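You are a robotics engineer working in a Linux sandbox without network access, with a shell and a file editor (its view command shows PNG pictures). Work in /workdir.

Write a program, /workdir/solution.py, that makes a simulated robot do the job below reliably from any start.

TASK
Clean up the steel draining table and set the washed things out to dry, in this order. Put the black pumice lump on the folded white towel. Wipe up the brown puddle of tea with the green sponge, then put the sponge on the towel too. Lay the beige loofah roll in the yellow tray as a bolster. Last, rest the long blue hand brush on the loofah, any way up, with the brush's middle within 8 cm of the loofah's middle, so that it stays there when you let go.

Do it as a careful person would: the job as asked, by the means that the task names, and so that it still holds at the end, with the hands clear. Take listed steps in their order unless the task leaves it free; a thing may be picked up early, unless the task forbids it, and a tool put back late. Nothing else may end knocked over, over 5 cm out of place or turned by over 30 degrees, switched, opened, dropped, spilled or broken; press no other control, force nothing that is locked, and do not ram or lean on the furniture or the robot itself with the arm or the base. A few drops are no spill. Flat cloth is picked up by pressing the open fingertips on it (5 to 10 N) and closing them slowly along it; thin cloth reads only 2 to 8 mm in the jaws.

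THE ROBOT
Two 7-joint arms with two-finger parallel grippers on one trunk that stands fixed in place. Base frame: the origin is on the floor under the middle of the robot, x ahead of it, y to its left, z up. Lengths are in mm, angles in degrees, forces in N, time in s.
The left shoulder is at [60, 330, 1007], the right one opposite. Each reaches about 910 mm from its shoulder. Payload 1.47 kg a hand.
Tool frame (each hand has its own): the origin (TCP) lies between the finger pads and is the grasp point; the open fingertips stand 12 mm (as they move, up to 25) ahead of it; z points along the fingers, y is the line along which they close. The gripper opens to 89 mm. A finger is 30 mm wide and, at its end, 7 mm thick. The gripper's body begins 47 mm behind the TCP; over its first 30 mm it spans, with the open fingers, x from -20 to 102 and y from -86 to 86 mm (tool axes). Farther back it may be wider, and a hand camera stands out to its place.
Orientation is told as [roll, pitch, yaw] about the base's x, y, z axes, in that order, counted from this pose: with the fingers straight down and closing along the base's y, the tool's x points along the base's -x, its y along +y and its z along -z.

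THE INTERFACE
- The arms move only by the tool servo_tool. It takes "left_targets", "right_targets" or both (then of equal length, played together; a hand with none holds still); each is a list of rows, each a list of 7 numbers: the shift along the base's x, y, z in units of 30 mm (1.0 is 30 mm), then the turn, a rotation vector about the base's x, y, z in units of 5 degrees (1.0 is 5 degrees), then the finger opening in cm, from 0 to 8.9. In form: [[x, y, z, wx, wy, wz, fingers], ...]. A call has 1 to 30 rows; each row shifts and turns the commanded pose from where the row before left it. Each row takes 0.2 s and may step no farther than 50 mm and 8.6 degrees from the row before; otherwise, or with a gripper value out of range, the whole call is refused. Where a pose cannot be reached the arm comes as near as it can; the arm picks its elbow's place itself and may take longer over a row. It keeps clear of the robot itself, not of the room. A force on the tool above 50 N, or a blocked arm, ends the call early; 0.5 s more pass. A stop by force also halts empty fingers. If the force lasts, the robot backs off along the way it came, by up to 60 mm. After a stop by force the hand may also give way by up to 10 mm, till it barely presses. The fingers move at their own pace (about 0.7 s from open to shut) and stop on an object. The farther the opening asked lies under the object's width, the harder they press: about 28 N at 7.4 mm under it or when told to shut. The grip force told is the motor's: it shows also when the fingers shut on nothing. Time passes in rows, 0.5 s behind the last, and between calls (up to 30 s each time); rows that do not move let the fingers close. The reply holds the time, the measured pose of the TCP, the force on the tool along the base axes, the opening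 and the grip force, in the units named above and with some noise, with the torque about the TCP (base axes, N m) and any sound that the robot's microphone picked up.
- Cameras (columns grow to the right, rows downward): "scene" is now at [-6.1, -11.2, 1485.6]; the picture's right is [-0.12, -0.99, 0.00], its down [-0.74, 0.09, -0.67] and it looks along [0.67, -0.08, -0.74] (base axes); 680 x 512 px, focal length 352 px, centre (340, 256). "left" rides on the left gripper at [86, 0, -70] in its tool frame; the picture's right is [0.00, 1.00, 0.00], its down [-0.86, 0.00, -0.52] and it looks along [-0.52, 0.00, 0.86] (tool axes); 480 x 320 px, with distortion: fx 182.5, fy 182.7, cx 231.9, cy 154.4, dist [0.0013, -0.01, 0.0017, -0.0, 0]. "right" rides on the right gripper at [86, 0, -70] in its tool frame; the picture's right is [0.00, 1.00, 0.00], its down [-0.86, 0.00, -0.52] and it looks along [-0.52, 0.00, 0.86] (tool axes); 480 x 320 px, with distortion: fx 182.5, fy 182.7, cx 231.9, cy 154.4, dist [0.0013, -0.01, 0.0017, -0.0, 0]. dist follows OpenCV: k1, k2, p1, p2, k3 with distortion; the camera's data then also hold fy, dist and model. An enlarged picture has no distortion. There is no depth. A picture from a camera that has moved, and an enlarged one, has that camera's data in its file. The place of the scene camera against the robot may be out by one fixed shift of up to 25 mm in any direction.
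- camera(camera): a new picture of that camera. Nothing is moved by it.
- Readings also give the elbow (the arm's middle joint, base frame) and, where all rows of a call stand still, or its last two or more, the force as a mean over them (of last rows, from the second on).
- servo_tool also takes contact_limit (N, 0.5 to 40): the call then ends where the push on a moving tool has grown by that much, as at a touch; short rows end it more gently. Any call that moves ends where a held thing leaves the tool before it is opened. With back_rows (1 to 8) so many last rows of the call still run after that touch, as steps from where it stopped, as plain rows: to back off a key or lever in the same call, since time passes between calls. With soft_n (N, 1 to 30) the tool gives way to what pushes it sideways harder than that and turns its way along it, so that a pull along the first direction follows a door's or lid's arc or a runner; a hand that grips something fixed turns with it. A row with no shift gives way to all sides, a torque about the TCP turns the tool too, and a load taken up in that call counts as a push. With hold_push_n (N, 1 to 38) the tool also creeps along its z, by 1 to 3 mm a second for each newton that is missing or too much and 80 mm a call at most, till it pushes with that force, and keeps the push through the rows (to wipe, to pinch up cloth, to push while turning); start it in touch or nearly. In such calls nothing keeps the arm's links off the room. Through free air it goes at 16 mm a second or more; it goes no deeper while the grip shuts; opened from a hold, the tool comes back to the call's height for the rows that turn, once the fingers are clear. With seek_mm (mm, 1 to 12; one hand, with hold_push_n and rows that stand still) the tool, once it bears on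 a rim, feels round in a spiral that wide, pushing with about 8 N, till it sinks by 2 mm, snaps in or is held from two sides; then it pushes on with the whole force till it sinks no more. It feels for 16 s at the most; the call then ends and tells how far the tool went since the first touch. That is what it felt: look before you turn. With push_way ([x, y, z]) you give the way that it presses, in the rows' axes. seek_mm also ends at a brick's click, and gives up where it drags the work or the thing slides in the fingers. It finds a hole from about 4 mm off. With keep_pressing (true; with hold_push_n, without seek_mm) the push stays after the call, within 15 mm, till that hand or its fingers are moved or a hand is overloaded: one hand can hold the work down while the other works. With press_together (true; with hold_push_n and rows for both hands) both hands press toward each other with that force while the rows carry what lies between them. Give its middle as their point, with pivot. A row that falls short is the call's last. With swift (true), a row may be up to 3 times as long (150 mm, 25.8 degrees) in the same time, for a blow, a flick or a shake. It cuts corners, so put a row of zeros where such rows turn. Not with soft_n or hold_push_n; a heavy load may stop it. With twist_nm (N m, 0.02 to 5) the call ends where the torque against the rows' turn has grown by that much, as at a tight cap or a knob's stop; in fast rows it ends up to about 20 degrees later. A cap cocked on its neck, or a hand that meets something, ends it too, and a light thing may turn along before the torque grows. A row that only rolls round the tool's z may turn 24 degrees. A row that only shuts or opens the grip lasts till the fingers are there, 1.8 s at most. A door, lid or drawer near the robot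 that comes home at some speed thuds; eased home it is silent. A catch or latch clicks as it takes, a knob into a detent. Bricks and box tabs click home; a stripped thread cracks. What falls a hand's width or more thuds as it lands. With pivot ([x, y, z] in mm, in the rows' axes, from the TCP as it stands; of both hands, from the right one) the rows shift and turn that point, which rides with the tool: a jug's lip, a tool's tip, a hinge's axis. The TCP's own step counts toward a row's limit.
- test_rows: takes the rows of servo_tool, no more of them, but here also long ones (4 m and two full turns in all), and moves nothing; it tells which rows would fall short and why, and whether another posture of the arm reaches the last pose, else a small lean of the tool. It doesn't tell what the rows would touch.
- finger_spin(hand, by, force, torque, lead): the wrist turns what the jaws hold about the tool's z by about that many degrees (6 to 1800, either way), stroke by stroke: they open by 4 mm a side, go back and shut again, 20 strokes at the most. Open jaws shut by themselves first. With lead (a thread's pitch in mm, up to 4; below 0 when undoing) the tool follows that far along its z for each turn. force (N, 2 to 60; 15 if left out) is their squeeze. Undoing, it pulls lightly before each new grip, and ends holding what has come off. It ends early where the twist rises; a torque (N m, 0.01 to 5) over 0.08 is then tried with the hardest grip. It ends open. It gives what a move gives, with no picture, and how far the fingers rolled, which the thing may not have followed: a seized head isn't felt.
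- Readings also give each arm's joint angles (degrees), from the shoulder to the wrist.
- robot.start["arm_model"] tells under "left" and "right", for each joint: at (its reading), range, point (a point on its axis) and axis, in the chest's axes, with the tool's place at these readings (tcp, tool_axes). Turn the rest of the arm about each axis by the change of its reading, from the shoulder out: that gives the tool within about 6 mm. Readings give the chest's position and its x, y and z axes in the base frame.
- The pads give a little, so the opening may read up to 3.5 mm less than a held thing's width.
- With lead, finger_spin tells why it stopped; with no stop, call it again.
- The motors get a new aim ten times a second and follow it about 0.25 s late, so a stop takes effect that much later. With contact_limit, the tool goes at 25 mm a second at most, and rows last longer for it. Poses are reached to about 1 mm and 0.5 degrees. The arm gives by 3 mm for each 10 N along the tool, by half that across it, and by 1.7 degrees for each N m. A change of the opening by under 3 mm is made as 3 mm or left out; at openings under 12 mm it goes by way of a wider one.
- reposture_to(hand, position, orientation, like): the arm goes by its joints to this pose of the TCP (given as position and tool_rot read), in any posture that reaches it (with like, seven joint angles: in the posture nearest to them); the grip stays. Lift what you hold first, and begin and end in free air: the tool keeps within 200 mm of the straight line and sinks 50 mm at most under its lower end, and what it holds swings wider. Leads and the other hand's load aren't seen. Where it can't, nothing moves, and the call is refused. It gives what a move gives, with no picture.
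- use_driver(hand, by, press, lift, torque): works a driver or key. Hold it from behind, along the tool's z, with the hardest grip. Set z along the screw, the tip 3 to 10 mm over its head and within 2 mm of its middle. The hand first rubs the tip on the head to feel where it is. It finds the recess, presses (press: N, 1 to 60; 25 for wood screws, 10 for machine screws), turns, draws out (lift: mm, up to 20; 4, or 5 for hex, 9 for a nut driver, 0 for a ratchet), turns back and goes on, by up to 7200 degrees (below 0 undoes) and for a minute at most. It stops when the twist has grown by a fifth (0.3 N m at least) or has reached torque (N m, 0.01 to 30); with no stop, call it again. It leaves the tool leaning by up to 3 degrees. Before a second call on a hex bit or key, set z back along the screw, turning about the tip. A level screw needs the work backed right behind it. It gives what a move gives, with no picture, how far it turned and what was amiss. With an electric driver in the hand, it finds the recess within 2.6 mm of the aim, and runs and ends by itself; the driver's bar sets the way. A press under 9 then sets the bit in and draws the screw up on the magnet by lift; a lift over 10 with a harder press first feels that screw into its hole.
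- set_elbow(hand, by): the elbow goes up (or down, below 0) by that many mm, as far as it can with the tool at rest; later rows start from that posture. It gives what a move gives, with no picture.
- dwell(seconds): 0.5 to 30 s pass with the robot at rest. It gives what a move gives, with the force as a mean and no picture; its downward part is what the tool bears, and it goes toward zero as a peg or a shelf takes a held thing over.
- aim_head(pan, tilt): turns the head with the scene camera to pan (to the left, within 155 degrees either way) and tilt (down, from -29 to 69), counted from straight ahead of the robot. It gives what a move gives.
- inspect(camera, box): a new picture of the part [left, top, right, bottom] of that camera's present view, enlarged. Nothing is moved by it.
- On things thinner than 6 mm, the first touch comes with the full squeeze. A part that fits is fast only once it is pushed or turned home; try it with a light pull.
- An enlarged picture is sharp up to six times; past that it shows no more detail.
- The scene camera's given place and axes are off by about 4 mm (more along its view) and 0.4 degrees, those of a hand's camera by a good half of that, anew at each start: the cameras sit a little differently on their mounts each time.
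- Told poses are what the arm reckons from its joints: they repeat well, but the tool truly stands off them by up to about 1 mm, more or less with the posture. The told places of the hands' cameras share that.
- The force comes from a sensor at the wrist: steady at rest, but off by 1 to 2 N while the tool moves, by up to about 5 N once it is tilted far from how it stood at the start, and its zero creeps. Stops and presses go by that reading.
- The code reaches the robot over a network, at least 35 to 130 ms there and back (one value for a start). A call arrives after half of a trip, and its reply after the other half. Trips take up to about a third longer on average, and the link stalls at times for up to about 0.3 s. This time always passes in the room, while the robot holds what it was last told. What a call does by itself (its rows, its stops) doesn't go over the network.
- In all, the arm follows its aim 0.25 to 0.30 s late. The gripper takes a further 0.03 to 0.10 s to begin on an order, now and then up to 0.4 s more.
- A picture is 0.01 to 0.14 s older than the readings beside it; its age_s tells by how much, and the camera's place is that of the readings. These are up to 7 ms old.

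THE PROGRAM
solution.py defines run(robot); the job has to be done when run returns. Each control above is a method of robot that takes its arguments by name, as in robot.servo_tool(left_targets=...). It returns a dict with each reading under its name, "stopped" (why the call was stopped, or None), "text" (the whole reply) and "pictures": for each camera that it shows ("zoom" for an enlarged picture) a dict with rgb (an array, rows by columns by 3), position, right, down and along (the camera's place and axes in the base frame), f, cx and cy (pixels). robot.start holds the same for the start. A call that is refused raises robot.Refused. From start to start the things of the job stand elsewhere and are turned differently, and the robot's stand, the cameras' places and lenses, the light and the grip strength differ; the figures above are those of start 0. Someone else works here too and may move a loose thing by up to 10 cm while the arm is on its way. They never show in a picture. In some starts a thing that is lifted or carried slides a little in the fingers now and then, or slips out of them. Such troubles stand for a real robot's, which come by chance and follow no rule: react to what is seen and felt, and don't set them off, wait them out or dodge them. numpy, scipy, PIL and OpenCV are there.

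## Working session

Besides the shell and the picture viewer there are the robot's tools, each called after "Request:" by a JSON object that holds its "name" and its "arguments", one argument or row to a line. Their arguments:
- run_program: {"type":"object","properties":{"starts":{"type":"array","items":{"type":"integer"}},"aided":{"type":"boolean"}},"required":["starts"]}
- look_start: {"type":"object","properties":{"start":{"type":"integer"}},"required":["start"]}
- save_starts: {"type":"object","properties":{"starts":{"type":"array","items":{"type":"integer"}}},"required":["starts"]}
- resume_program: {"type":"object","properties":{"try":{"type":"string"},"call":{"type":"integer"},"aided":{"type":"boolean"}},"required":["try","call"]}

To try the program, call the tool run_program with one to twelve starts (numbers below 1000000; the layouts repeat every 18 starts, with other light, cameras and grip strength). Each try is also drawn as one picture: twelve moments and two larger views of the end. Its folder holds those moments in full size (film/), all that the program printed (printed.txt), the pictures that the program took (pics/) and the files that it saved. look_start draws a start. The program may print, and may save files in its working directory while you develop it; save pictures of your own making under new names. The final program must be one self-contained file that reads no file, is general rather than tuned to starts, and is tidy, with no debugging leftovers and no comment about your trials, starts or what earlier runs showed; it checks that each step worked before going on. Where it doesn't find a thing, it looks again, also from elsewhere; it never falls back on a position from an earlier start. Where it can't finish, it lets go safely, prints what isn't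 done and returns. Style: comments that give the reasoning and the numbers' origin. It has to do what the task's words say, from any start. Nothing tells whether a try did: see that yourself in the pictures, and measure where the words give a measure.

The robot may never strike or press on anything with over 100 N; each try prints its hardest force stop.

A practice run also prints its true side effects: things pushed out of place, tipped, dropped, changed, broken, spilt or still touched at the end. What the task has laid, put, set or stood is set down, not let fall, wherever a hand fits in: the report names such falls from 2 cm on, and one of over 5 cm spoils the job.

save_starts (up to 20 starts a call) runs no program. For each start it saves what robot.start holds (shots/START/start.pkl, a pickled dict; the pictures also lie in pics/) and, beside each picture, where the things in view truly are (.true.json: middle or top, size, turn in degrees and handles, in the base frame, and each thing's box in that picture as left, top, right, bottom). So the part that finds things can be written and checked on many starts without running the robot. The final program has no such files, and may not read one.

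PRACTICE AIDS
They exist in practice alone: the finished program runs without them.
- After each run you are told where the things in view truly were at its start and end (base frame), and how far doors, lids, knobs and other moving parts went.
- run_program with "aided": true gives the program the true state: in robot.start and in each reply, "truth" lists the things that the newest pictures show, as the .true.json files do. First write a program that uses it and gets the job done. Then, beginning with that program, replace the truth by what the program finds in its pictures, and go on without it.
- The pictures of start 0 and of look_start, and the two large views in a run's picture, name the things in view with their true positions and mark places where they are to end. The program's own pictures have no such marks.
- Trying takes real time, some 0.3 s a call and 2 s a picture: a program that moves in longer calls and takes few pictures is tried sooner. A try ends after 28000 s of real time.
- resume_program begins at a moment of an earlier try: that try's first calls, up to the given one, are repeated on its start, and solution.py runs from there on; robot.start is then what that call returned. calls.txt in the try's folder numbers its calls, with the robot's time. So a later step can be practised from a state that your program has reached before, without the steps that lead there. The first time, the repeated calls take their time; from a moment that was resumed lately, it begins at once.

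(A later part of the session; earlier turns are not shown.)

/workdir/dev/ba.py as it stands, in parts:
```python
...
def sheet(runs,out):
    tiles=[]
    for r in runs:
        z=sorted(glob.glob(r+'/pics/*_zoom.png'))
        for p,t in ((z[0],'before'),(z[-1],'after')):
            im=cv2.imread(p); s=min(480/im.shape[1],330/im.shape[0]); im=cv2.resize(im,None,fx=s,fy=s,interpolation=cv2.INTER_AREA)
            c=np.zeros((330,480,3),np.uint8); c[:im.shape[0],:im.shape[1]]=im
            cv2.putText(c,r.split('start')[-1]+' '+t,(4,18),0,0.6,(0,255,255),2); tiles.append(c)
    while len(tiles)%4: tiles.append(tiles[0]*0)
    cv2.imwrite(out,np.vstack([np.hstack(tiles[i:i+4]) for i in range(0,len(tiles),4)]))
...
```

Request:
{"name": "run_program", "arguments": {
  "starts": [37037,38038,39039,40040,41041,42042,43043,44044,45045,46046,47047,48048]
}}

```text
start 37037: the program ran to its end; ended at 292 s after 157 calls; force stops 0; side effects: none; picture: runs/064_start37037/film.png
truly, at the start (base frame, mm): pumice lump middle [479.0, 115.0, 874.0], turned 56.0 degrees; folded hand towel middle [645.0, -307.0, 887.0], turned 166.0 degrees; sponge middle [500.0, -120.0, 876.0]; loofah middle [646.0, 272.0, 891.0], turned 85.0 degrees; pocket finds tray inside top [667.0, 55.0, 864.0], turned -167.0 degrees; hand brush middle [820.0, -120.0, 899.0], turned 180.0 degrees; dosing cup middle [555.0, 250.0, 888.0], turned 180.0 degrees; pocket finds tray middle [667.0, 55.0, 880.0], turned -167.0 degrees
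truly, at the end (base frame, mm): pumice lump middle [591.0, -296.0, 929.0], turned -4.0 degrees; folded hand towel middle [645.0, -307.0, 887.0], turned 166.0 degrees; sponge middle [685.0, -325.0, 931.0]; loofah middle [668.0, 56.0, 895.0], turned -167.0 degrees; hand brush middle [689.0, 60.0, 954.0], turned -166.0 degrees; dosing cup middle [555.0, 250.0, 888.0], turned 180.0 degrees
truly, parts that move: sensor soap dispenser power button slides from 0 (shut) to 3 (open) mm: -0 at the start, -0 to -0 on the way, -0 at the end; sensor soap dispenser pump rod slides from 0 (shut) to 13 (open) mm: -0 at the start, -0 to -0 on the way, -0 at the end; cold tap turns from 0 (shut) to 85 (open) degrees: -0 at the start, -0 to -0 on the way, -0 at the end; tap spout turns from 0 (shut) to 60 (open) degrees: 0 at the start, 0 to 0 on the way, 0 at the end
All done.

start 38038: the program ran to its end; ended at 287 s after 149 calls; force stops 0; side effects: none; picture: runs/064_start38038/film.png
truly, at the start (base frame, mm): pumice lump middle [558.0, 207.0, 874.0], turned 62.0 degrees; folded hand towel middle [643.0, -240.0, 887.0], turned 7.0 degrees; sponge middle [550.0, -70.0, 876.0]; loofah middle [720.0, 241.0, 891.0], turned 81.0 degrees; pocket finds tray inside top [747.0, 50.0, 864.0], turned -4.0 degrees; hand brush middle [804.0, -82.0, 899.0], turned 8.0 degrees; dosing cup middle [599.0, 300.0, 888.0], turned 180.0 degrees
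truly, at the end (base frame, mm): pumice lump middle [694.0, -231.0, 929.0], turned 10.0 degrees; folded hand towel middle [643.0, -240.0, 887.0], turned 7.0 degrees; sponge middle [592.0, -245.0, 931.0]; loofah middle [746.0, 50.0, 895.0], turned -5.0 degrees; hand brush middle [722.0, 54.0, 954.0], turned -4.0 degrees; dosing cup middle [599.0, 300.0, 888.0], turned 180.0 degrees
truly, parts that move: sensor soap dispenser pump rod slides from 0 (shut) to 13 (open) mm: -0 at the start, -0 to -0 on the way, -0 at the end; sensor soap dispenser power button slides from 0 (shut) to 3 (open) mm: -0 at the start, -0 to -0 on the way, -0 at the end
All done.

start 39039: the program ran to its end; ended at 274 s after 156 calls; force stops 0; side effects: none; picture: runs/064_start39039/film.png
truly, at the start (base frame, mm): pumice lump middle [462.0, 276.0, 874.0], turned -135.0 degrees; folded hand towel middle [716.0, -231.0, 887.0], turned 177.0 degrees; sponge middle [500.0, -70.0, 876.0]; loofah middle [696.0, 230.0, 891.0], turned 180.0 degrees; pocket finds tray inside top [705.0, 112.0, 864.0], turned 179.0 degrees; hand brush middle [807.0, -70.0, 899.0], turned 180.0 degrees; dosing cup middle [542.0, 300.0, 888.0], turned 180.0 degrees
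truly, at the end (base frame, mm): pumice lump middle [665.0, -232.0, 929.0], turned -169.0 degrees; folded hand towel middle [716.0, -231.0, 887.0], turned 177.0 degrees; sponge middle [759.0, -241.0, 931.0]; loofah middle [703.0, 107.0, 895.0], turned 178.0 degrees; hand brush middle [731.0, 108.0, 954.0], turned 179.0 degrees; dosing cup middle [542.0, 300.0, 888.0], turned 180.0 degrees
truly, parts that move: sensor soap dispenser pump rod slides from 0 (shut) to 13 (open) mm: -0 at the start, -0 to -0 on the way, -0 at the end; sensor soap dispenser power button slides from 0 (shut) to 3 (open) mm: -0 at the start, -0 to -0 on the way, -0 at the end
All done.

start 40040: the program ran to its end; ended at 289 s after 149 calls; force stops 0; side effects: none; picture: runs/064_start40040/film.png
truly, at the start (base frame, mm): pumice lump middle [554.0, 175.0, 874.0], turned 89.0 degrees; folded hand towel middle [612.0, -250.0, 887.0], turned 180.0 degrees; sponge middle [500.0, -70.0, 876.0]; loofah middle [654.0, 328.0, 891.0], turned 79.0 degrees; pocket finds tray inside top [678.0, 52.0, 864.0], turned -12.0 degrees; hand brush middle [778.0, -113.0, 899.0], turned 179.0 degrees; dosing cup middle [558.0, 300.0, 888.0], turned 180.0 degrees
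truly, at the end (base frame, mm): pumice lump middle [658.0, -258.0, 929.0], turned -4.0 degrees; folded hand towel middle [612.0, -250.0, 887.0], turned 180.0 degrees; sponge middle [558.0, -251.0, 931.0]; loofah middle [680.0, 52.0, 895.0], turned -12.0 degrees; hand brush middle [707.0, 45.0, 954.0], turned 167.0 degrees; dosing cup middle [558.0, 300.0, 888.0], turned 180.0 degrees
truly, parts that move: sensor soap dispenser power button slides from 0 (shut) to 3 (open) mm: -0 at the start, -0 to -0 on the way, -0 at the end; sensor soap dispenser pump rod slides from 0 (shut) to 13 (open) mm: -0 at the start, -0 to -0 on the way, -0 at the end; cold tap turns from 0 (shut) to 85 (open) degrees: -0 at the start, -0 to -0 on the way, -0 at the end; tap spout turns from 0 (shut) to 60 (open) degrees: 0 at the start, 0 to 0 on the way, 0 at the end
All done.

start 41041: the program ran to its end; ended at 289 s after 149 calls; force stops 0; side effects: none; picture: runs/064_start41041/film.png
truly, at the start (base frame, mm): pumice lump middle [438.0, 420.0, 874.0], turned -67.0 degrees; folded hand towel middle [570.0, -200.0, 887.0], turned 180.0 degrees; sponge middle [500.0, -20.0, 876.0]; loofah middle [638.0, 357.0, 891.0], turned 65.0 degrees; pocket finds tray inside top [689.0, 123.0, 864.0], turned -96.0 degrees; hand brush middle [852.0, -144.0, 899.0], turned -116.0 degrees; dosing cup middle [516.0, 350.0, 888.0], turned 180.0 degrees
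truly, at the end (base frame, mm): pumice lump middle [522.0, -213.0, 929.0], turned 136.0 degrees; folded hand towel middle [570.0, -200.0, 887.0], turned 180.0 degrees; sponge middle [610.0, -208.0, 931.0]; loofah middle [687.0, 121.0, 895.0], turned -88.0 degrees; pocket finds tray inside top [689.0, 123.0, 864.0], turned -96.0 degrees; hand brush middle [688.0, 85.0, 952.0], turned 93.0 degrees; dosing cup middle [516.0, 350.0, 888.0], turned 180.0 degrees
truly, parts that move: sensor soap dispenser power button slides from 0 (shut) to 3 (open) mm: -0 at the start, -0 to -0 on the way, -0 at the end; sensor soap dispenser pump rod slides from 0 (shut) to 13 (open) mm: -0 at the start, -0 to -0 on the way, -0 at the end; cold tap turns from 0 (shut) to 85 (open) degrees: -0 at the start, -0 to -0 on the way, -0 at the end
All done.

start 42042: the program ran to its end; ended at 303 s after 171 calls; force stops 0; side effects: none; picture: runs/064_start42042/film.png
truly, at the start (base frame, mm): pumice lump middle [444.0, 264.0, 874.0], turned 44.0 degrees; folded hand towel middle [677.0, -280.0, 887.0], turned -89.0 degrees; sponge middle [500.0, -120.0, 876.0]; loofah middle [655.0, 255.0, 891.0], turned 74.0 degrees; pocket finds tray inside top [706.0, 22.0, 864.0], turned -10.0 degrees; hand brush middle [806.0, -120.0, 899.0], turned 180.0 degrees; dosing cup middle [541.0, 250.0, 888.0], turned 180.0 degrees
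truly, at the end (base frame, mm): pumice lump middle [700.0, -338.0, 929.0], turned 1.0 degrees; folded hand towel middle [677.0, -280.0, 887.0], turned -89.0 degrees; sponge middle [697.0, -242.0, 931.0]; loofah middle [709.0, 18.0, 895.0], turned -11.0 degrees; hand brush middle [737.0, 14.0, 954.0], turned 169.0 degrees; dosing cup middle [541.0, 250.0, 888.0], turned 180.0 degrees
truly, parts that move: sensor soap dispenser power button slides from 0 (shut) to 3 (open) mm: -0 at the start, -0 to -0 on the way, -0 at the end; sensor soap dispenser pump rod slides from 0 (shut) to 13 (open) mm: -0 at the start, -0 to -0 on the way, -0 at the end; cold tap turns from 0 (shut) to 85 (open) degrees: -0 at the start, -0 to -0 on the way, -0 at the end
All done.

start 43043: the program ran to its end; ended at 313 s after 174 calls; force stops 0; side effects: none; picture: runs/064_start43043/film.png
truly, at the start (base frame, mm): pumice lump middle [560.0, 232.0, 874.0], turned -18.0 degrees; folded hand towel middle [611.0, -250.0, 887.0], turned 180.0 degrees; sponge middle [500.0, -70.0, 876.0]; loofah middle [711.0, 230.0, 891.0], turned 180.0 degrees; pocket finds tray inside top [736.0, 67.0, 864.0], turned 1.0 degrees; hand brush middle [831.0, -101.0, 899.0], turned -172.0 degrees; dosing cup middle [557.0, 300.0, 888.0], turned 180.0 degrees
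truly, at the end (base frame, mm): pumice lump middle [651.0, -259.0, 929.0], turned -5.0 degrees; folded hand towel middle [611.0, -250.0, 887.0], turned 180.0 degrees; sponge middle [559.0, -258.0, 931.0]; loofah middle [737.0, 62.0, 895.0], turned 179.0 degrees; hand brush middle [762.0, 59.0, 954.0], turned 180.0 degrees; dosing cup middle [557.0, 300.0, 888.0], turned 180.0 degrees
truly, parts that move: sensor soap dispenser power button slides from 0 (shut) to 3 (open) mm: -0 at the start, -0 to -0 on the way, -0 at the end; sensor soap dispenser pump rod slides from 0 (shut) to 13 (open) mm: -0 at the start, -0 to -0 on the way, -0 at the end
All done.

start 44044: the program ran to its end; ended at 282 s after 160 calls; force stops 0; side effects: none; picture: runs/064_start44044/film.png
truly, at the start (base frame, mm): pumice lump middle [516.0, 121.0, 874.0], turned -173.0 degrees; folded hand towel middle [702.0, -298.0, 887.0], turned -180.0 degrees; sponge middle [550.0, -120.0, 876.0]; loofah middle [762.0, 180.0, 891.0], turned 180.0 degrees; pocket finds tray inside top [721.0, 12.0, 864.0], turned -178.0 degrees; hand brush middle [873.0, -120.0, 899.0], turned 180.0 degrees; dosing cup middle [608.0, 250.0, 888.0], turned 180.0 degrees
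truly, at the end (base frame, mm): pumice lump middle [646.0, -300.0, 929.0], turned -175.0 degrees; folded hand towel middle [702.0, -298.0, 887.0], turned -180.0 degrees; sponge middle [748.0, -302.0, 931.0]; loofah middle [722.0, 12.0, 895.0], turned 180.0 degrees; hand brush middle [746.0, 12.0, 954.0], turned 180.0 degrees; dosing cup middle [608.0, 250.0, 888.0], turned 180.0 degrees
truly, parts that move: sensor soap dispenser power button slides from 0 (shut) to 3 (open) mm: -0 at the start, -0 to -0 on the way, -0 at the end; sensor soap dispenser pump rod slides from 0 (shut) to 13 (open) mm: -0 at the start, -0 to -0 on the way, -0 at the end
All done.

start 45045: the program ran to its end; ended at 287 s after 154 calls; force stops 0; side effects: none; picture: runs/064_start45045/film.png
truly, at the start (base frame, mm): pumice lump middle [547.0, 166.0, 874.0], turned -37.0 degrees; folded hand towel middle [643.0, -270.0, 887.0], turned -164.0 degrees; sponge middle [500.0, -70.0, 876.0]; loofah middle [699.0, 258.0, 891.0], turned -73.0 degrees; pocket finds tray inside top [709.0, 50.0, 864.0], turned 180.0 degrees; hand brush middle [814.0, -70.0, 899.0], turned 180.0 degrees; dosing cup middle [549.0, 300.0, 888.0], turned 180.0 degrees
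truly, at the end (base frame, mm): pumice lump middle [693.0, -266.0, 929.0], turned 0.0 degrees; folded hand towel middle [643.0, -270.0, 887.0], turned -164.0 degrees; sponge middle [601.0, -296.0, 931.0]; loofah middle [711.0, 47.0, 895.0], turned -1.0 degrees; hand brush middle [728.0, 47.0, 954.0], turned 180.0 degrees; dosing cup middle [549.0, 300.0, 888.0], turned 180.0 degrees
truly, parts that move: sensor soap dispenser power button slides from 0 (shut) to 3 (open) mm: -0 at the start, -0 to -0 on the way, -0 at the end; sensor soap dispenser pump rod slides from 0 (shut) to 13 (open) mm: -0 at the start, -0 to -0 on the way, -0 at the end; cold tap turns from 0 (shut) to 85 (open) degrees: -0 at the start, -0 to -0 on the way, -0 at the end; tap spout turns from 0 (shut) to 60 (open) degrees: 0 at the start, 0 to 0 on the way, 0 at the end
All done.

start 46046: the program ran to its end; ended at 283 s after 150 calls; force stops 0; side effects: none; picture: runs/064_start46046/film.png
truly, at the start (base frame, mm): pumice lump middle [560.0, 173.0, 874.0], turned 102.0 degrees; folded hand towel middle [741.0, -306.0, 887.0], turned -21.0 degrees; sponge middle [500.0, -120.0, 876.0]; loofah middle [685.0, 183.0, 891.0], turned 175.0 degrees; pocket finds tray inside top [713.0, 18.0, 864.0], turned -5.0 degrees; hand brush middle [788.0, -129.0, 899.0], turned 1.0 degrees; dosing cup middle [563.0, 250.0, 888.0], turned 180.0 degrees
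truly, at the end (base frame, mm): pumice lump middle [697.0, -290.0, 929.0], turned 16.0 degrees; folded hand towel middle [741.0, -306.0, 887.0], turned -21.0 degrees; sponge middle [785.0, -322.0, 931.0]; loofah middle [714.0, 17.0, 895.0], turned 174.0 degrees; hand brush middle [687.0, 19.0, 954.0], turned -6.0 degrees; dosing cup middle [563.0, 250.0, 888.0], turned 180.0 degrees
truly, parts that move: sensor soap dispenser pump rod slides from 0 (shut) to 13 (open) mm: -0 at the start, -0 to -0 on the way, -0 at the end; sensor soap dispenser power button slides from 0 (shut) to 3 (open) mm: -0 at the start, -0 to -0 on the way, -0 at the end
All done.

start 47047: the program ran to its end; ended at 326 s after 170 calls; force stops 0; side effects: none; picture: runs/064_start47047/film.png
truly, at the start (base frame, mm): pumice lump middle [444.0, 289.0, 874.0], turned -61.0 degrees; folded hand towel middle [570.0, -250.0, 887.0], turned 180.0 degrees; sponge middle [500.0, -70.0, 876.0]; loofah middle [664.0, 321.0, 891.0], turned 77.0 degrees; pocket finds tray inside top [660.0, 80.0, 864.0], turned -90.0 degrees; hand brush middle [781.0, -70.0, 899.0], turned 180.0 degrees; dosing cup middle [516.0, 300.0, 888.0], turned 180.0 degrees; pocket finds tray middle [660.0, 80.0, 880.0], turned -90.0 degrees
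truly, at the end (base frame, mm): pumice lump middle [612.0, -259.0, 929.0], turned 176.0 degrees; folded hand towel middle [570.0, -250.0, 887.0], turned 180.0 degrees; sponge middle [512.0, -256.0, 931.0]; loofah middle [657.0, 72.0, 895.0], turned 89.0 degrees; pocket finds tray inside top [660.0, 80.0, 864.0], turned -90.0 degrees; hand brush middle [659.0, 56.0, 954.0], turned 91.0 degrees; dosing cup middle [516.0, 300.0, 888.0], turned 180.0 degrees
truly, parts that move: sensor soap dispenser power button slides from 0 (shut) to 3 (open) mm: -0 at the start, -0 to -0 on the way, -0 at the end; sensor soap dispenser pump rod slides from 0 (shut) to 13 (open) mm: -0 at the start, -0 to -0 on the way, -0 at the end; cold tap turns from 0 (shut) to 85 (open) degrees: -0 at the start, -0 to -0 on the way, -0 at the end; tap spout turns from 0 (shut) to 60 (open) degrees: 0 at the start, 0 to 0 on the way, 0 at the end
All done.

start 48048: the program ran to its end; ended at 307 s after 160 calls; force stops 0; side effects: none; picture: runs/064_start48048/film.png
truly, at the start (base frame, mm): pumice lump middle [593.0, 107.0, 874.0], turned 120.0 degrees; folded hand towel middle [687.0, -247.0, 887.0], turned -172.0 degrees; sponge middle [500.0, -70.0, 876.0]; loofah middle [681.0, 296.0, 891.0], turned 72.0 degrees; pocket finds tray inside top [712.0, 80.0, 864.0], turned -90.0 degrees; hand brush middle [754.0, -92.0, 899.0], turned 6.0 degrees; dosing cup middle [568.0, 300.0, 888.0], turned 180.0 degrees
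truly, at the end (base frame, mm): pumice lump middle [637.0, -256.0, 929.0], turned 135.0 degrees; folded hand towel middle [687.0, -247.0, 887.0], turned -172.0 degrees; sponge middle [730.0, -247.0, 931.0]; loofah middle [713.0, 78.0, 895.0], turned -83.0 degrees; pocket finds tray inside top [712.0, 80.0, 864.0], turned -90.0 degrees; hand brush middle [711.0, 100.0, 954.0], turned -83.0 degrees; dosing cup middle [568.0, 300.0, 888.0], turned 180.0 degrees
truly, parts that move: sensor soap dispenser power button slides from 0 (shut) to 3 (open) mm: -0 at the start, -0 to -0 on the way, -0 at the end; sensor soap dispenser pump rod slides from 0 (shut) to 13 (open) mm: -0 at the start, -0 to -0 on the way, -0 at the end; cold tap turns from 0 (shut) to 85 (open) degrees: -0 at the start, -0 to -0 on the way, -0 at the end
All done.
```

Request:
{"name": "run_program", "arguments": {
  "starts": [49049,50050,51051,52052,53053,54054]
}}

```text
start 49049: the program ran to its end; ended at 281 s after 151 calls; force stops 0; side effects: none; picture: runs/065_start49049/film.png
truly, at the start (base frame, mm): pumice lump middle [544.0, 224.0, 874.0], turned -15.0 degrees; folded hand towel middle [584.0, -192.0, 887.0], turned -9.0 degrees; sponge middle [500.0, -20.0, 876.0]; loofah middle [674.0, 338.0, 891.0], turned 118.0 degrees; pocket finds tray inside top [678.0, 130.0, 864.0], turned -90.0 degrees; hand brush middle [799.0, -20.0, 899.0], turned 180.0 degrees; dosing cup middle [534.0, 350.0, 888.0], turned 180.0 degrees
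truly, at the end (base frame, mm): pumice lump middle [537.0, -180.0, 929.0], turned -47.0 degrees; folded hand towel middle [584.0, -192.0, 887.0], turned -9.0 degrees; sponge middle [631.0, -197.0, 931.0]; loofah middle [679.0, 131.0, 895.0], turned 89.0 degrees; pocket finds tray inside top [678.0, 130.0, 864.0], turned -90.0 degrees; hand brush middle [678.0, 104.0, 954.0], turned 90.0 degrees; dosing cup middle [534.0, 350.0, 888.0], turned 180.0 degrees
truly, parts that move: sensor soap dispenser power button slides from 0 (shut) to 3 (open) mm: -0 at the start, -0 to -0 on the way, -0 at the end; sensor soap dispenser pump rod slides from 0 (shut) to 13 (open) mm: -0 at the start, -0 to -0 on the way, -0 at the end; cold tap turns from 0 (shut) to 85 (open) degrees: -0 at the start, -0 to -0 on the way, -0 at the end
All done.

start 50050: the program ran to its end; ended at 340 s after 165 calls; force stops 0; side effects: none; picture: runs/065_start50050/film.png
truly, at the start (base frame, mm): pumice lump middle [569.0, -54.0, 874.0], turned 132.0 degrees; folded hand towel middle [243.0, -549.0, 887.0], turned -130.0 degrees; sponge middle [340.0, -368.0, 876.0]; loofah middle [713.0, -245.0, 891.0], turned 11.0 degrees; pocket finds tray inside top [538.0, -354.0, 864.0], turned -141.0 degrees; hand brush middle [497.0, -713.0, 899.0], turned 90.0 degrees; dosing cup middle [640.0, -145.0, 888.0], turned 135.0 degrees; pocket finds tray middle [538.0, -354.0, 880.0], turned -141.0 degrees; colour wash bottle middle [634.0, -657.0, 1459.0], turned -133.0 degrees; laundry soap middle [689.0, -562.0, 878.0], turned -135.0 degrees; cream scourer bottle middle [748.0, -574.0, 1422.0], turned -139.0 degrees
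truly, at the end (base frame, mm): pumice lump middle [218.0, -594.0, 929.0], turned 120.0 degrees; folded hand towel middle [243.0, -549.0, 887.0], turned -130.0 degrees; sponge middle [277.0, -512.0, 931.0]; loofah middle [538.0, -353.0, 895.0], turned 38.0 degrees; pocket finds tray inside top [538.0, -354.0, 864.0], turned -141.0 degrees; hand brush middle [521.0, -368.0, 954.0], turned 39.0 degrees
truly, parts that move: sensor soap dispenser power button slides from 0 (shut) to 3 (open) mm: -0 at the start, -0 to -0 on the way, -0 at the end; sensor soap dispenser pump rod slides from 0 (shut) to 13 (open) mm: -0 at the start, -0 to -0 on the way, -0 at the end; cold tap turns from 0 (shut) to 85 (open) degrees: -0 at the start, -0 to -0 on the way, -0 at the end
All done.

start 51051: the program ran to its end; ended at 287 s after 157 calls; force stops 0; side effects: none; picture: runs/065_start51051/film.png
truly, at the start (base frame, mm): pumice lump middle [479.0, 217.0, 874.0], turned -128.0 degrees; folded hand towel middle [789.0, -249.0, 887.0], turned -109.0 degrees; sponge middle [500.0, -70.0, 876.0]; loofah middle [683.0, 186.0, 891.0], turned -1.0 degrees; pocket finds tray inside top [663.0, 52.0, 864.0], turned 5.0 degrees; hand brush middle [824.0, -70.0, 899.0], turned 180.0 degrees; dosing cup middle [559.0, 300.0, 888.0], turned 180.0 degrees; pocket finds tray middle [663.0, 52.0, 880.0], turned 5.0 degrees
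truly, at the end (base frame, mm): pumice lump middle [788.0, -299.0, 929.0], turned 176.0 degrees; folded hand towel middle [789.0, -249.0, 887.0], turned -109.0 degrees; sponge middle [814.0, -207.0, 931.0]; loofah middle [662.0, 48.0, 895.0], turned 5.0 degrees; hand brush middle [694.0, 50.0, 954.0], turned -175.0 degrees; dosing cup middle [559.0, 300.0, 888.0], turned 180.0 degrees
truly, parts that move: sensor soap dispenser power button slides from 0 (shut) to 3 (open) mm: -0 at the start, -0 to -0 on the way, -0 at the end; sensor soap dispenser pump rod slides from 0 (shut) to 13 (open) mm: -0 at the start, -0 to -0 on the way, -0 at the end
All done.

start 52052: the program ran to its end; ended at 297 s after 150 calls; force stops 0; side effects: none; picture: runs/065_start52052/film.png
truly, at the start (base frame, mm): pumice lump middle [470.0, 243.0, 874.0], turned -74.0 degrees; folded hand towel middle [714.0, -242.0, 887.0], turned 1.0 degrees; sponge middle [500.0, -70.0, 876.0]; loofah middle [711.0, 230.0, 891.0], turned 180.0 degrees; pocket finds tray inside top [701.0, 80.0, 864.0], turned -90.0 degrees; hand brush middle [777.0, -93.0, 899.0], turned -9.0 degrees; dosing cup middle [557.0, 300.0, 888.0], turned 180.0 degrees; pocket finds tray middle [701.0, 80.0, 880.0], turned -90.0 degrees
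truly, at the end (base frame, mm): pumice lump middle [676.0, -229.0, 929.0], turned -153.0 degrees; folded hand towel middle [714.0, -242.0, 887.0], turned 1.0 degrees; sponge middle [767.0, -234.0, 931.0]; loofah middle [702.0, 81.0, 895.0], turned 99.0 degrees; pocket finds tray inside top [701.0, 80.0, 864.0], turned -90.0 degrees; hand brush middle [699.0, 106.0, 954.0], turned -81.0 degrees; dosing cup middle [557.0, 300.0, 888.0], turned 180.0 degrees
truly, parts that move: sensor soap dispenser power button slides from 0 (shut) to 3 (open) mm: -0 at the start, -0 to -0 on the way, -0 at the end; sensor soap dispenser pump rod slides from 0 (shut) to 13 (open) mm: -0 at the start, -0 to -0 on the way, -0 at the end; cold tap turns from 0 (shut) to 85 (open) degrees: -0 at the start, -0 to -0 on the way, -0 at the end
All done.

start 53053: the program ran to its end; ended at 302 s after 169 calls; force stops 0; side effects: none; picture: runs/065_start53053/film.png
truly, at the start (base frame, mm): pumice lump middle [500.0, 266.0, 874.0], turned 157.0 degrees; folded hand towel middle [571.0, -208.0, 887.0], turned -2.0 degrees; sponge middle [550.0, -20.0, 876.0]; loofah middle [690.0, 381.0, 891.0], turned 93.0 degrees; pocket finds tray inside top [729.0, 151.0, 864.0], turned 40.0 degrees; hand brush middle [854.0, -20.0, 899.0], turned 180.0 degrees; dosing cup middle [589.0, 350.0, 888.0], turned 180.0 degrees
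truly, at the end (base frame, mm): pumice lump middle [518.0, -210.0, 929.0], turned 131.0 degrees; folded hand towel middle [571.0, -208.0, 887.0], turned -2.0 degrees; sponge middle [610.0, -209.0, 931.0]; loofah middle [729.0, 152.0, 895.0], turned -140.0 degrees; hand brush middle [748.0, 168.0, 954.0], turned -140.0 degrees; dosing cup middle [589.0, 350.0, 888.0], turned 180.0 degrees
truly, parts that move: sensor soap dispenser power button slides from 0 (shut) to 3 (open) mm: -0 at the start, -0 to -0 on the way, -0 at the end; sensor soap dispenser pump rod slides from 0 (shut) to 13 (open) mm: -0 at the start, -0 to -0 on the way, -0 at the end; cold tap turns from 0 (shut) to 85 (open) degrees: -0 at the start, -0 to -0 on the way, -0 at the end; tap spout turns from 0 (shut) to 60 (open) degrees: 0 at the start, 0 to 0 on the way, 0 at the end
All done.

start 54054: the program ran to its end; ended at 336 s after 176 calls; force stops 0; side effects: none; picture: runs/065_start54054/film.png
truly, at the start (base frame, mm): pumice lump middle [646.0, 326.0, 874.0], turned 147.0 degrees; folded hand towel middle [666.0, -302.0, 887.0], turned -88.0 degrees; sponge middle [500.0, -120.0, 876.0]; loofah middle [719.0, 180.0, 891.0], turned 180.0 degrees; pocket finds tray inside top [735.0, 31.0, 864.0], turned -20.0 degrees; hand brush middle [830.0, -120.0, 899.0], turned 180.0 degrees; dosing cup middle [565.0, 250.0, 888.0], turned 180.0 degrees
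truly, at the end (base frame, mm): pumice lump middle [667.0, -345.0, 929.0], turned -5.0 degrees; folded hand towel middle [666.0, -302.0, 887.0], turned -88.0 degrees; sponge middle [664.0, -249.0, 931.0]; loofah middle [734.0, 28.0, 895.0], turned 161.0 degrees; hand brush middle [754.0, 24.0, 954.0], turned 160.0 degrees; dosing cup middle [565.0, 250.0, 888.0], turned 180.0 degrees
truly, parts that move: sensor soap dispenser power button slides from 0 (shut) to 3 (open) mm: -0 at the start, -0 to -0 on the way, -0 at the end; sensor soap dispenser pump rod slides from 0 (shut) to 13 (open) mm: -0 at the start, -0 to -0 on the way, -0 at the end; tap spout turns from 0 (shut) to 60 (open) degrees: 0 at the start, 0 to 0 on the way, 0 at the end; cold tap turns from 0 (shut) to 85 (open) degrees: -0 at the start, -0 to -0 on the way, -0 at the end
All done.
```

```bash
cd /workdir; python3 - <<'EOF'
import glob,cv2,numpy as np
R=sorted(glob.glob('runs/064_*'))+sorted(glob.glob('runs/065_*'))
tiles=[]
for r in R:
    im=cv2.imread(sorted(glob.glob(r+'/pics/*_zoom.png'))[-1]); h,w=im.shape[:2]; im=im[int(.12*h):int(.92*h)]
    im=cv2.resize(im,(384,230),interpolation=cv2.INTER_AREA); cv2.putText(im,r.split('start')[-1],(4,18),0,0.6,(0,255,255),2); tiles.append(im)
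while len(tiles)%5: tiles.append(tiles[0]*0)
cv2.imwrite('v/a.png',np.vstack([np.hstack(tiles[i:i+5]) for i in range(0,len(tiles),5)]))
EOF
```

```text
(no output)
```

View /workdir/v/a.png

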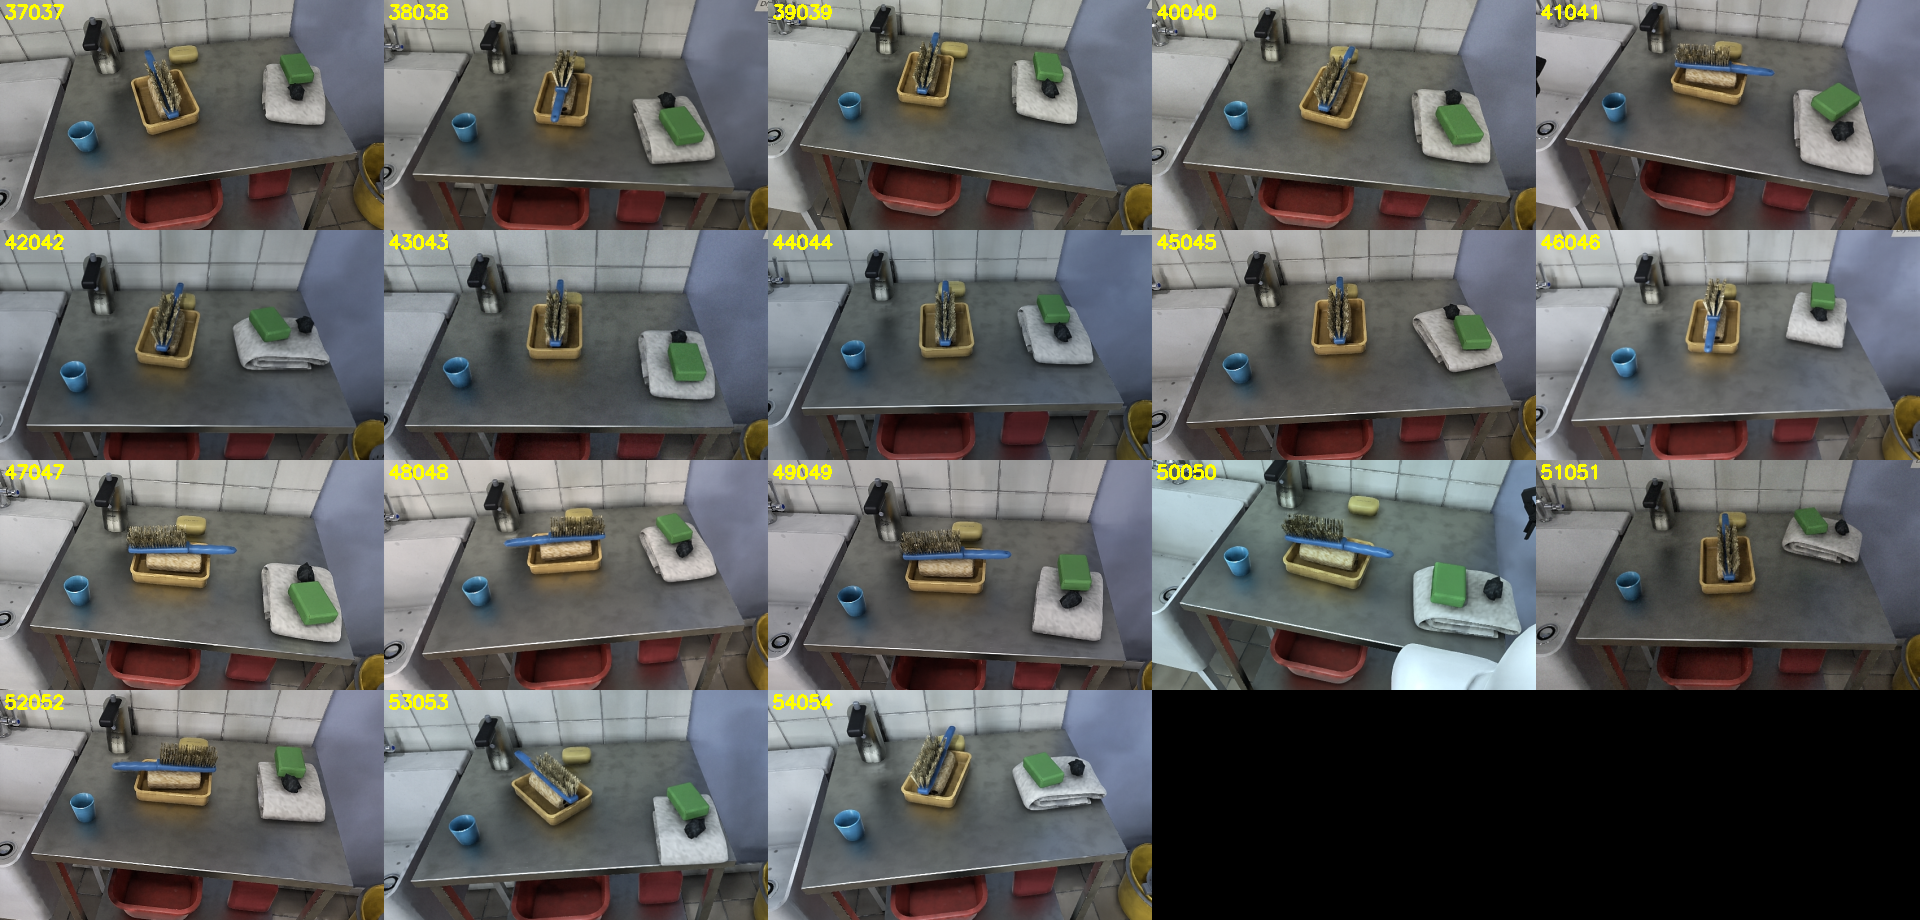

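```bash
cd /workdir; md5sum solution.py runs/064_start37037/solution.py runs/065_start54054/solution.py; awk 'length>120' solution.py | wc -l; grep -n -i -E "open\(|pickle|truth|\btrial|start [0-9]|earlier run|debug|todo|time\.sleep" solution.py; grep -n "print(" solution.py; python3 - <<'EOF'
import glob,cv2,numpy as np
tiles=[]
for r in sorted(glob.glob('runs/057_*')):
    im=cv2.imread(sorted(glob.glob(r+'/pics/*_zoom.png'))[-1]); h,w=im.shape[:2]; im=im[int(.12*h):int(.92*h)]
    im=cv2.resize(im,(320,192),interpolation=cv2.INTER_AREA); cv2.putText(im,r.split('start')[-1],(4,18),0,0.6,(0,255,255),2); tiles.append(im)
cv2.imwrite('v/b.png',np.vstack([np.hstack(tiles[i:i+4]) for i in range(0,12,4)]))
EOF
```

```text
646dc626e413913574db5641e263ba30  solution.py
646dc626e413913574db5641e263ba30  runs/064_start37037/solution.py
646dc626e413913574db5641e263ba30  runs/065_start54054/solution.py
0
1857:                print(f"Trying again: {mishap}.")
1867:            print("All done.")
1869:        print("Giving up after too many tries.")
1871:        print(f"Giving up: {failure}.")
1874:    print(f"Not done: {'; '.join(step.words for step in job.undone()) or 'the last check'}.")
```

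View /workdir/v/b.png

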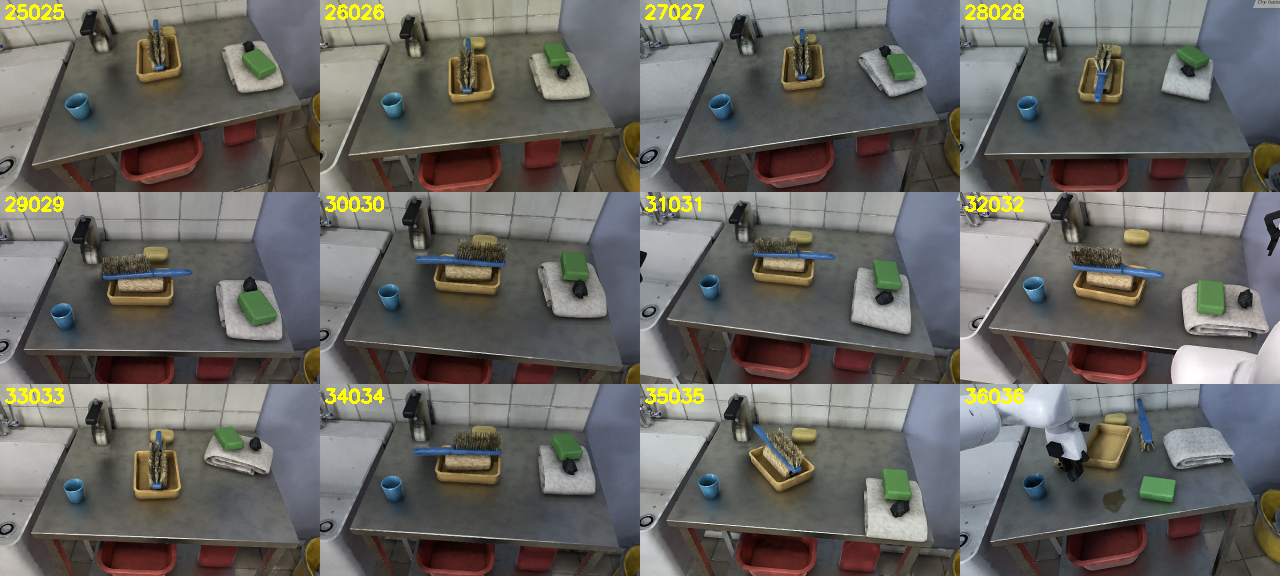

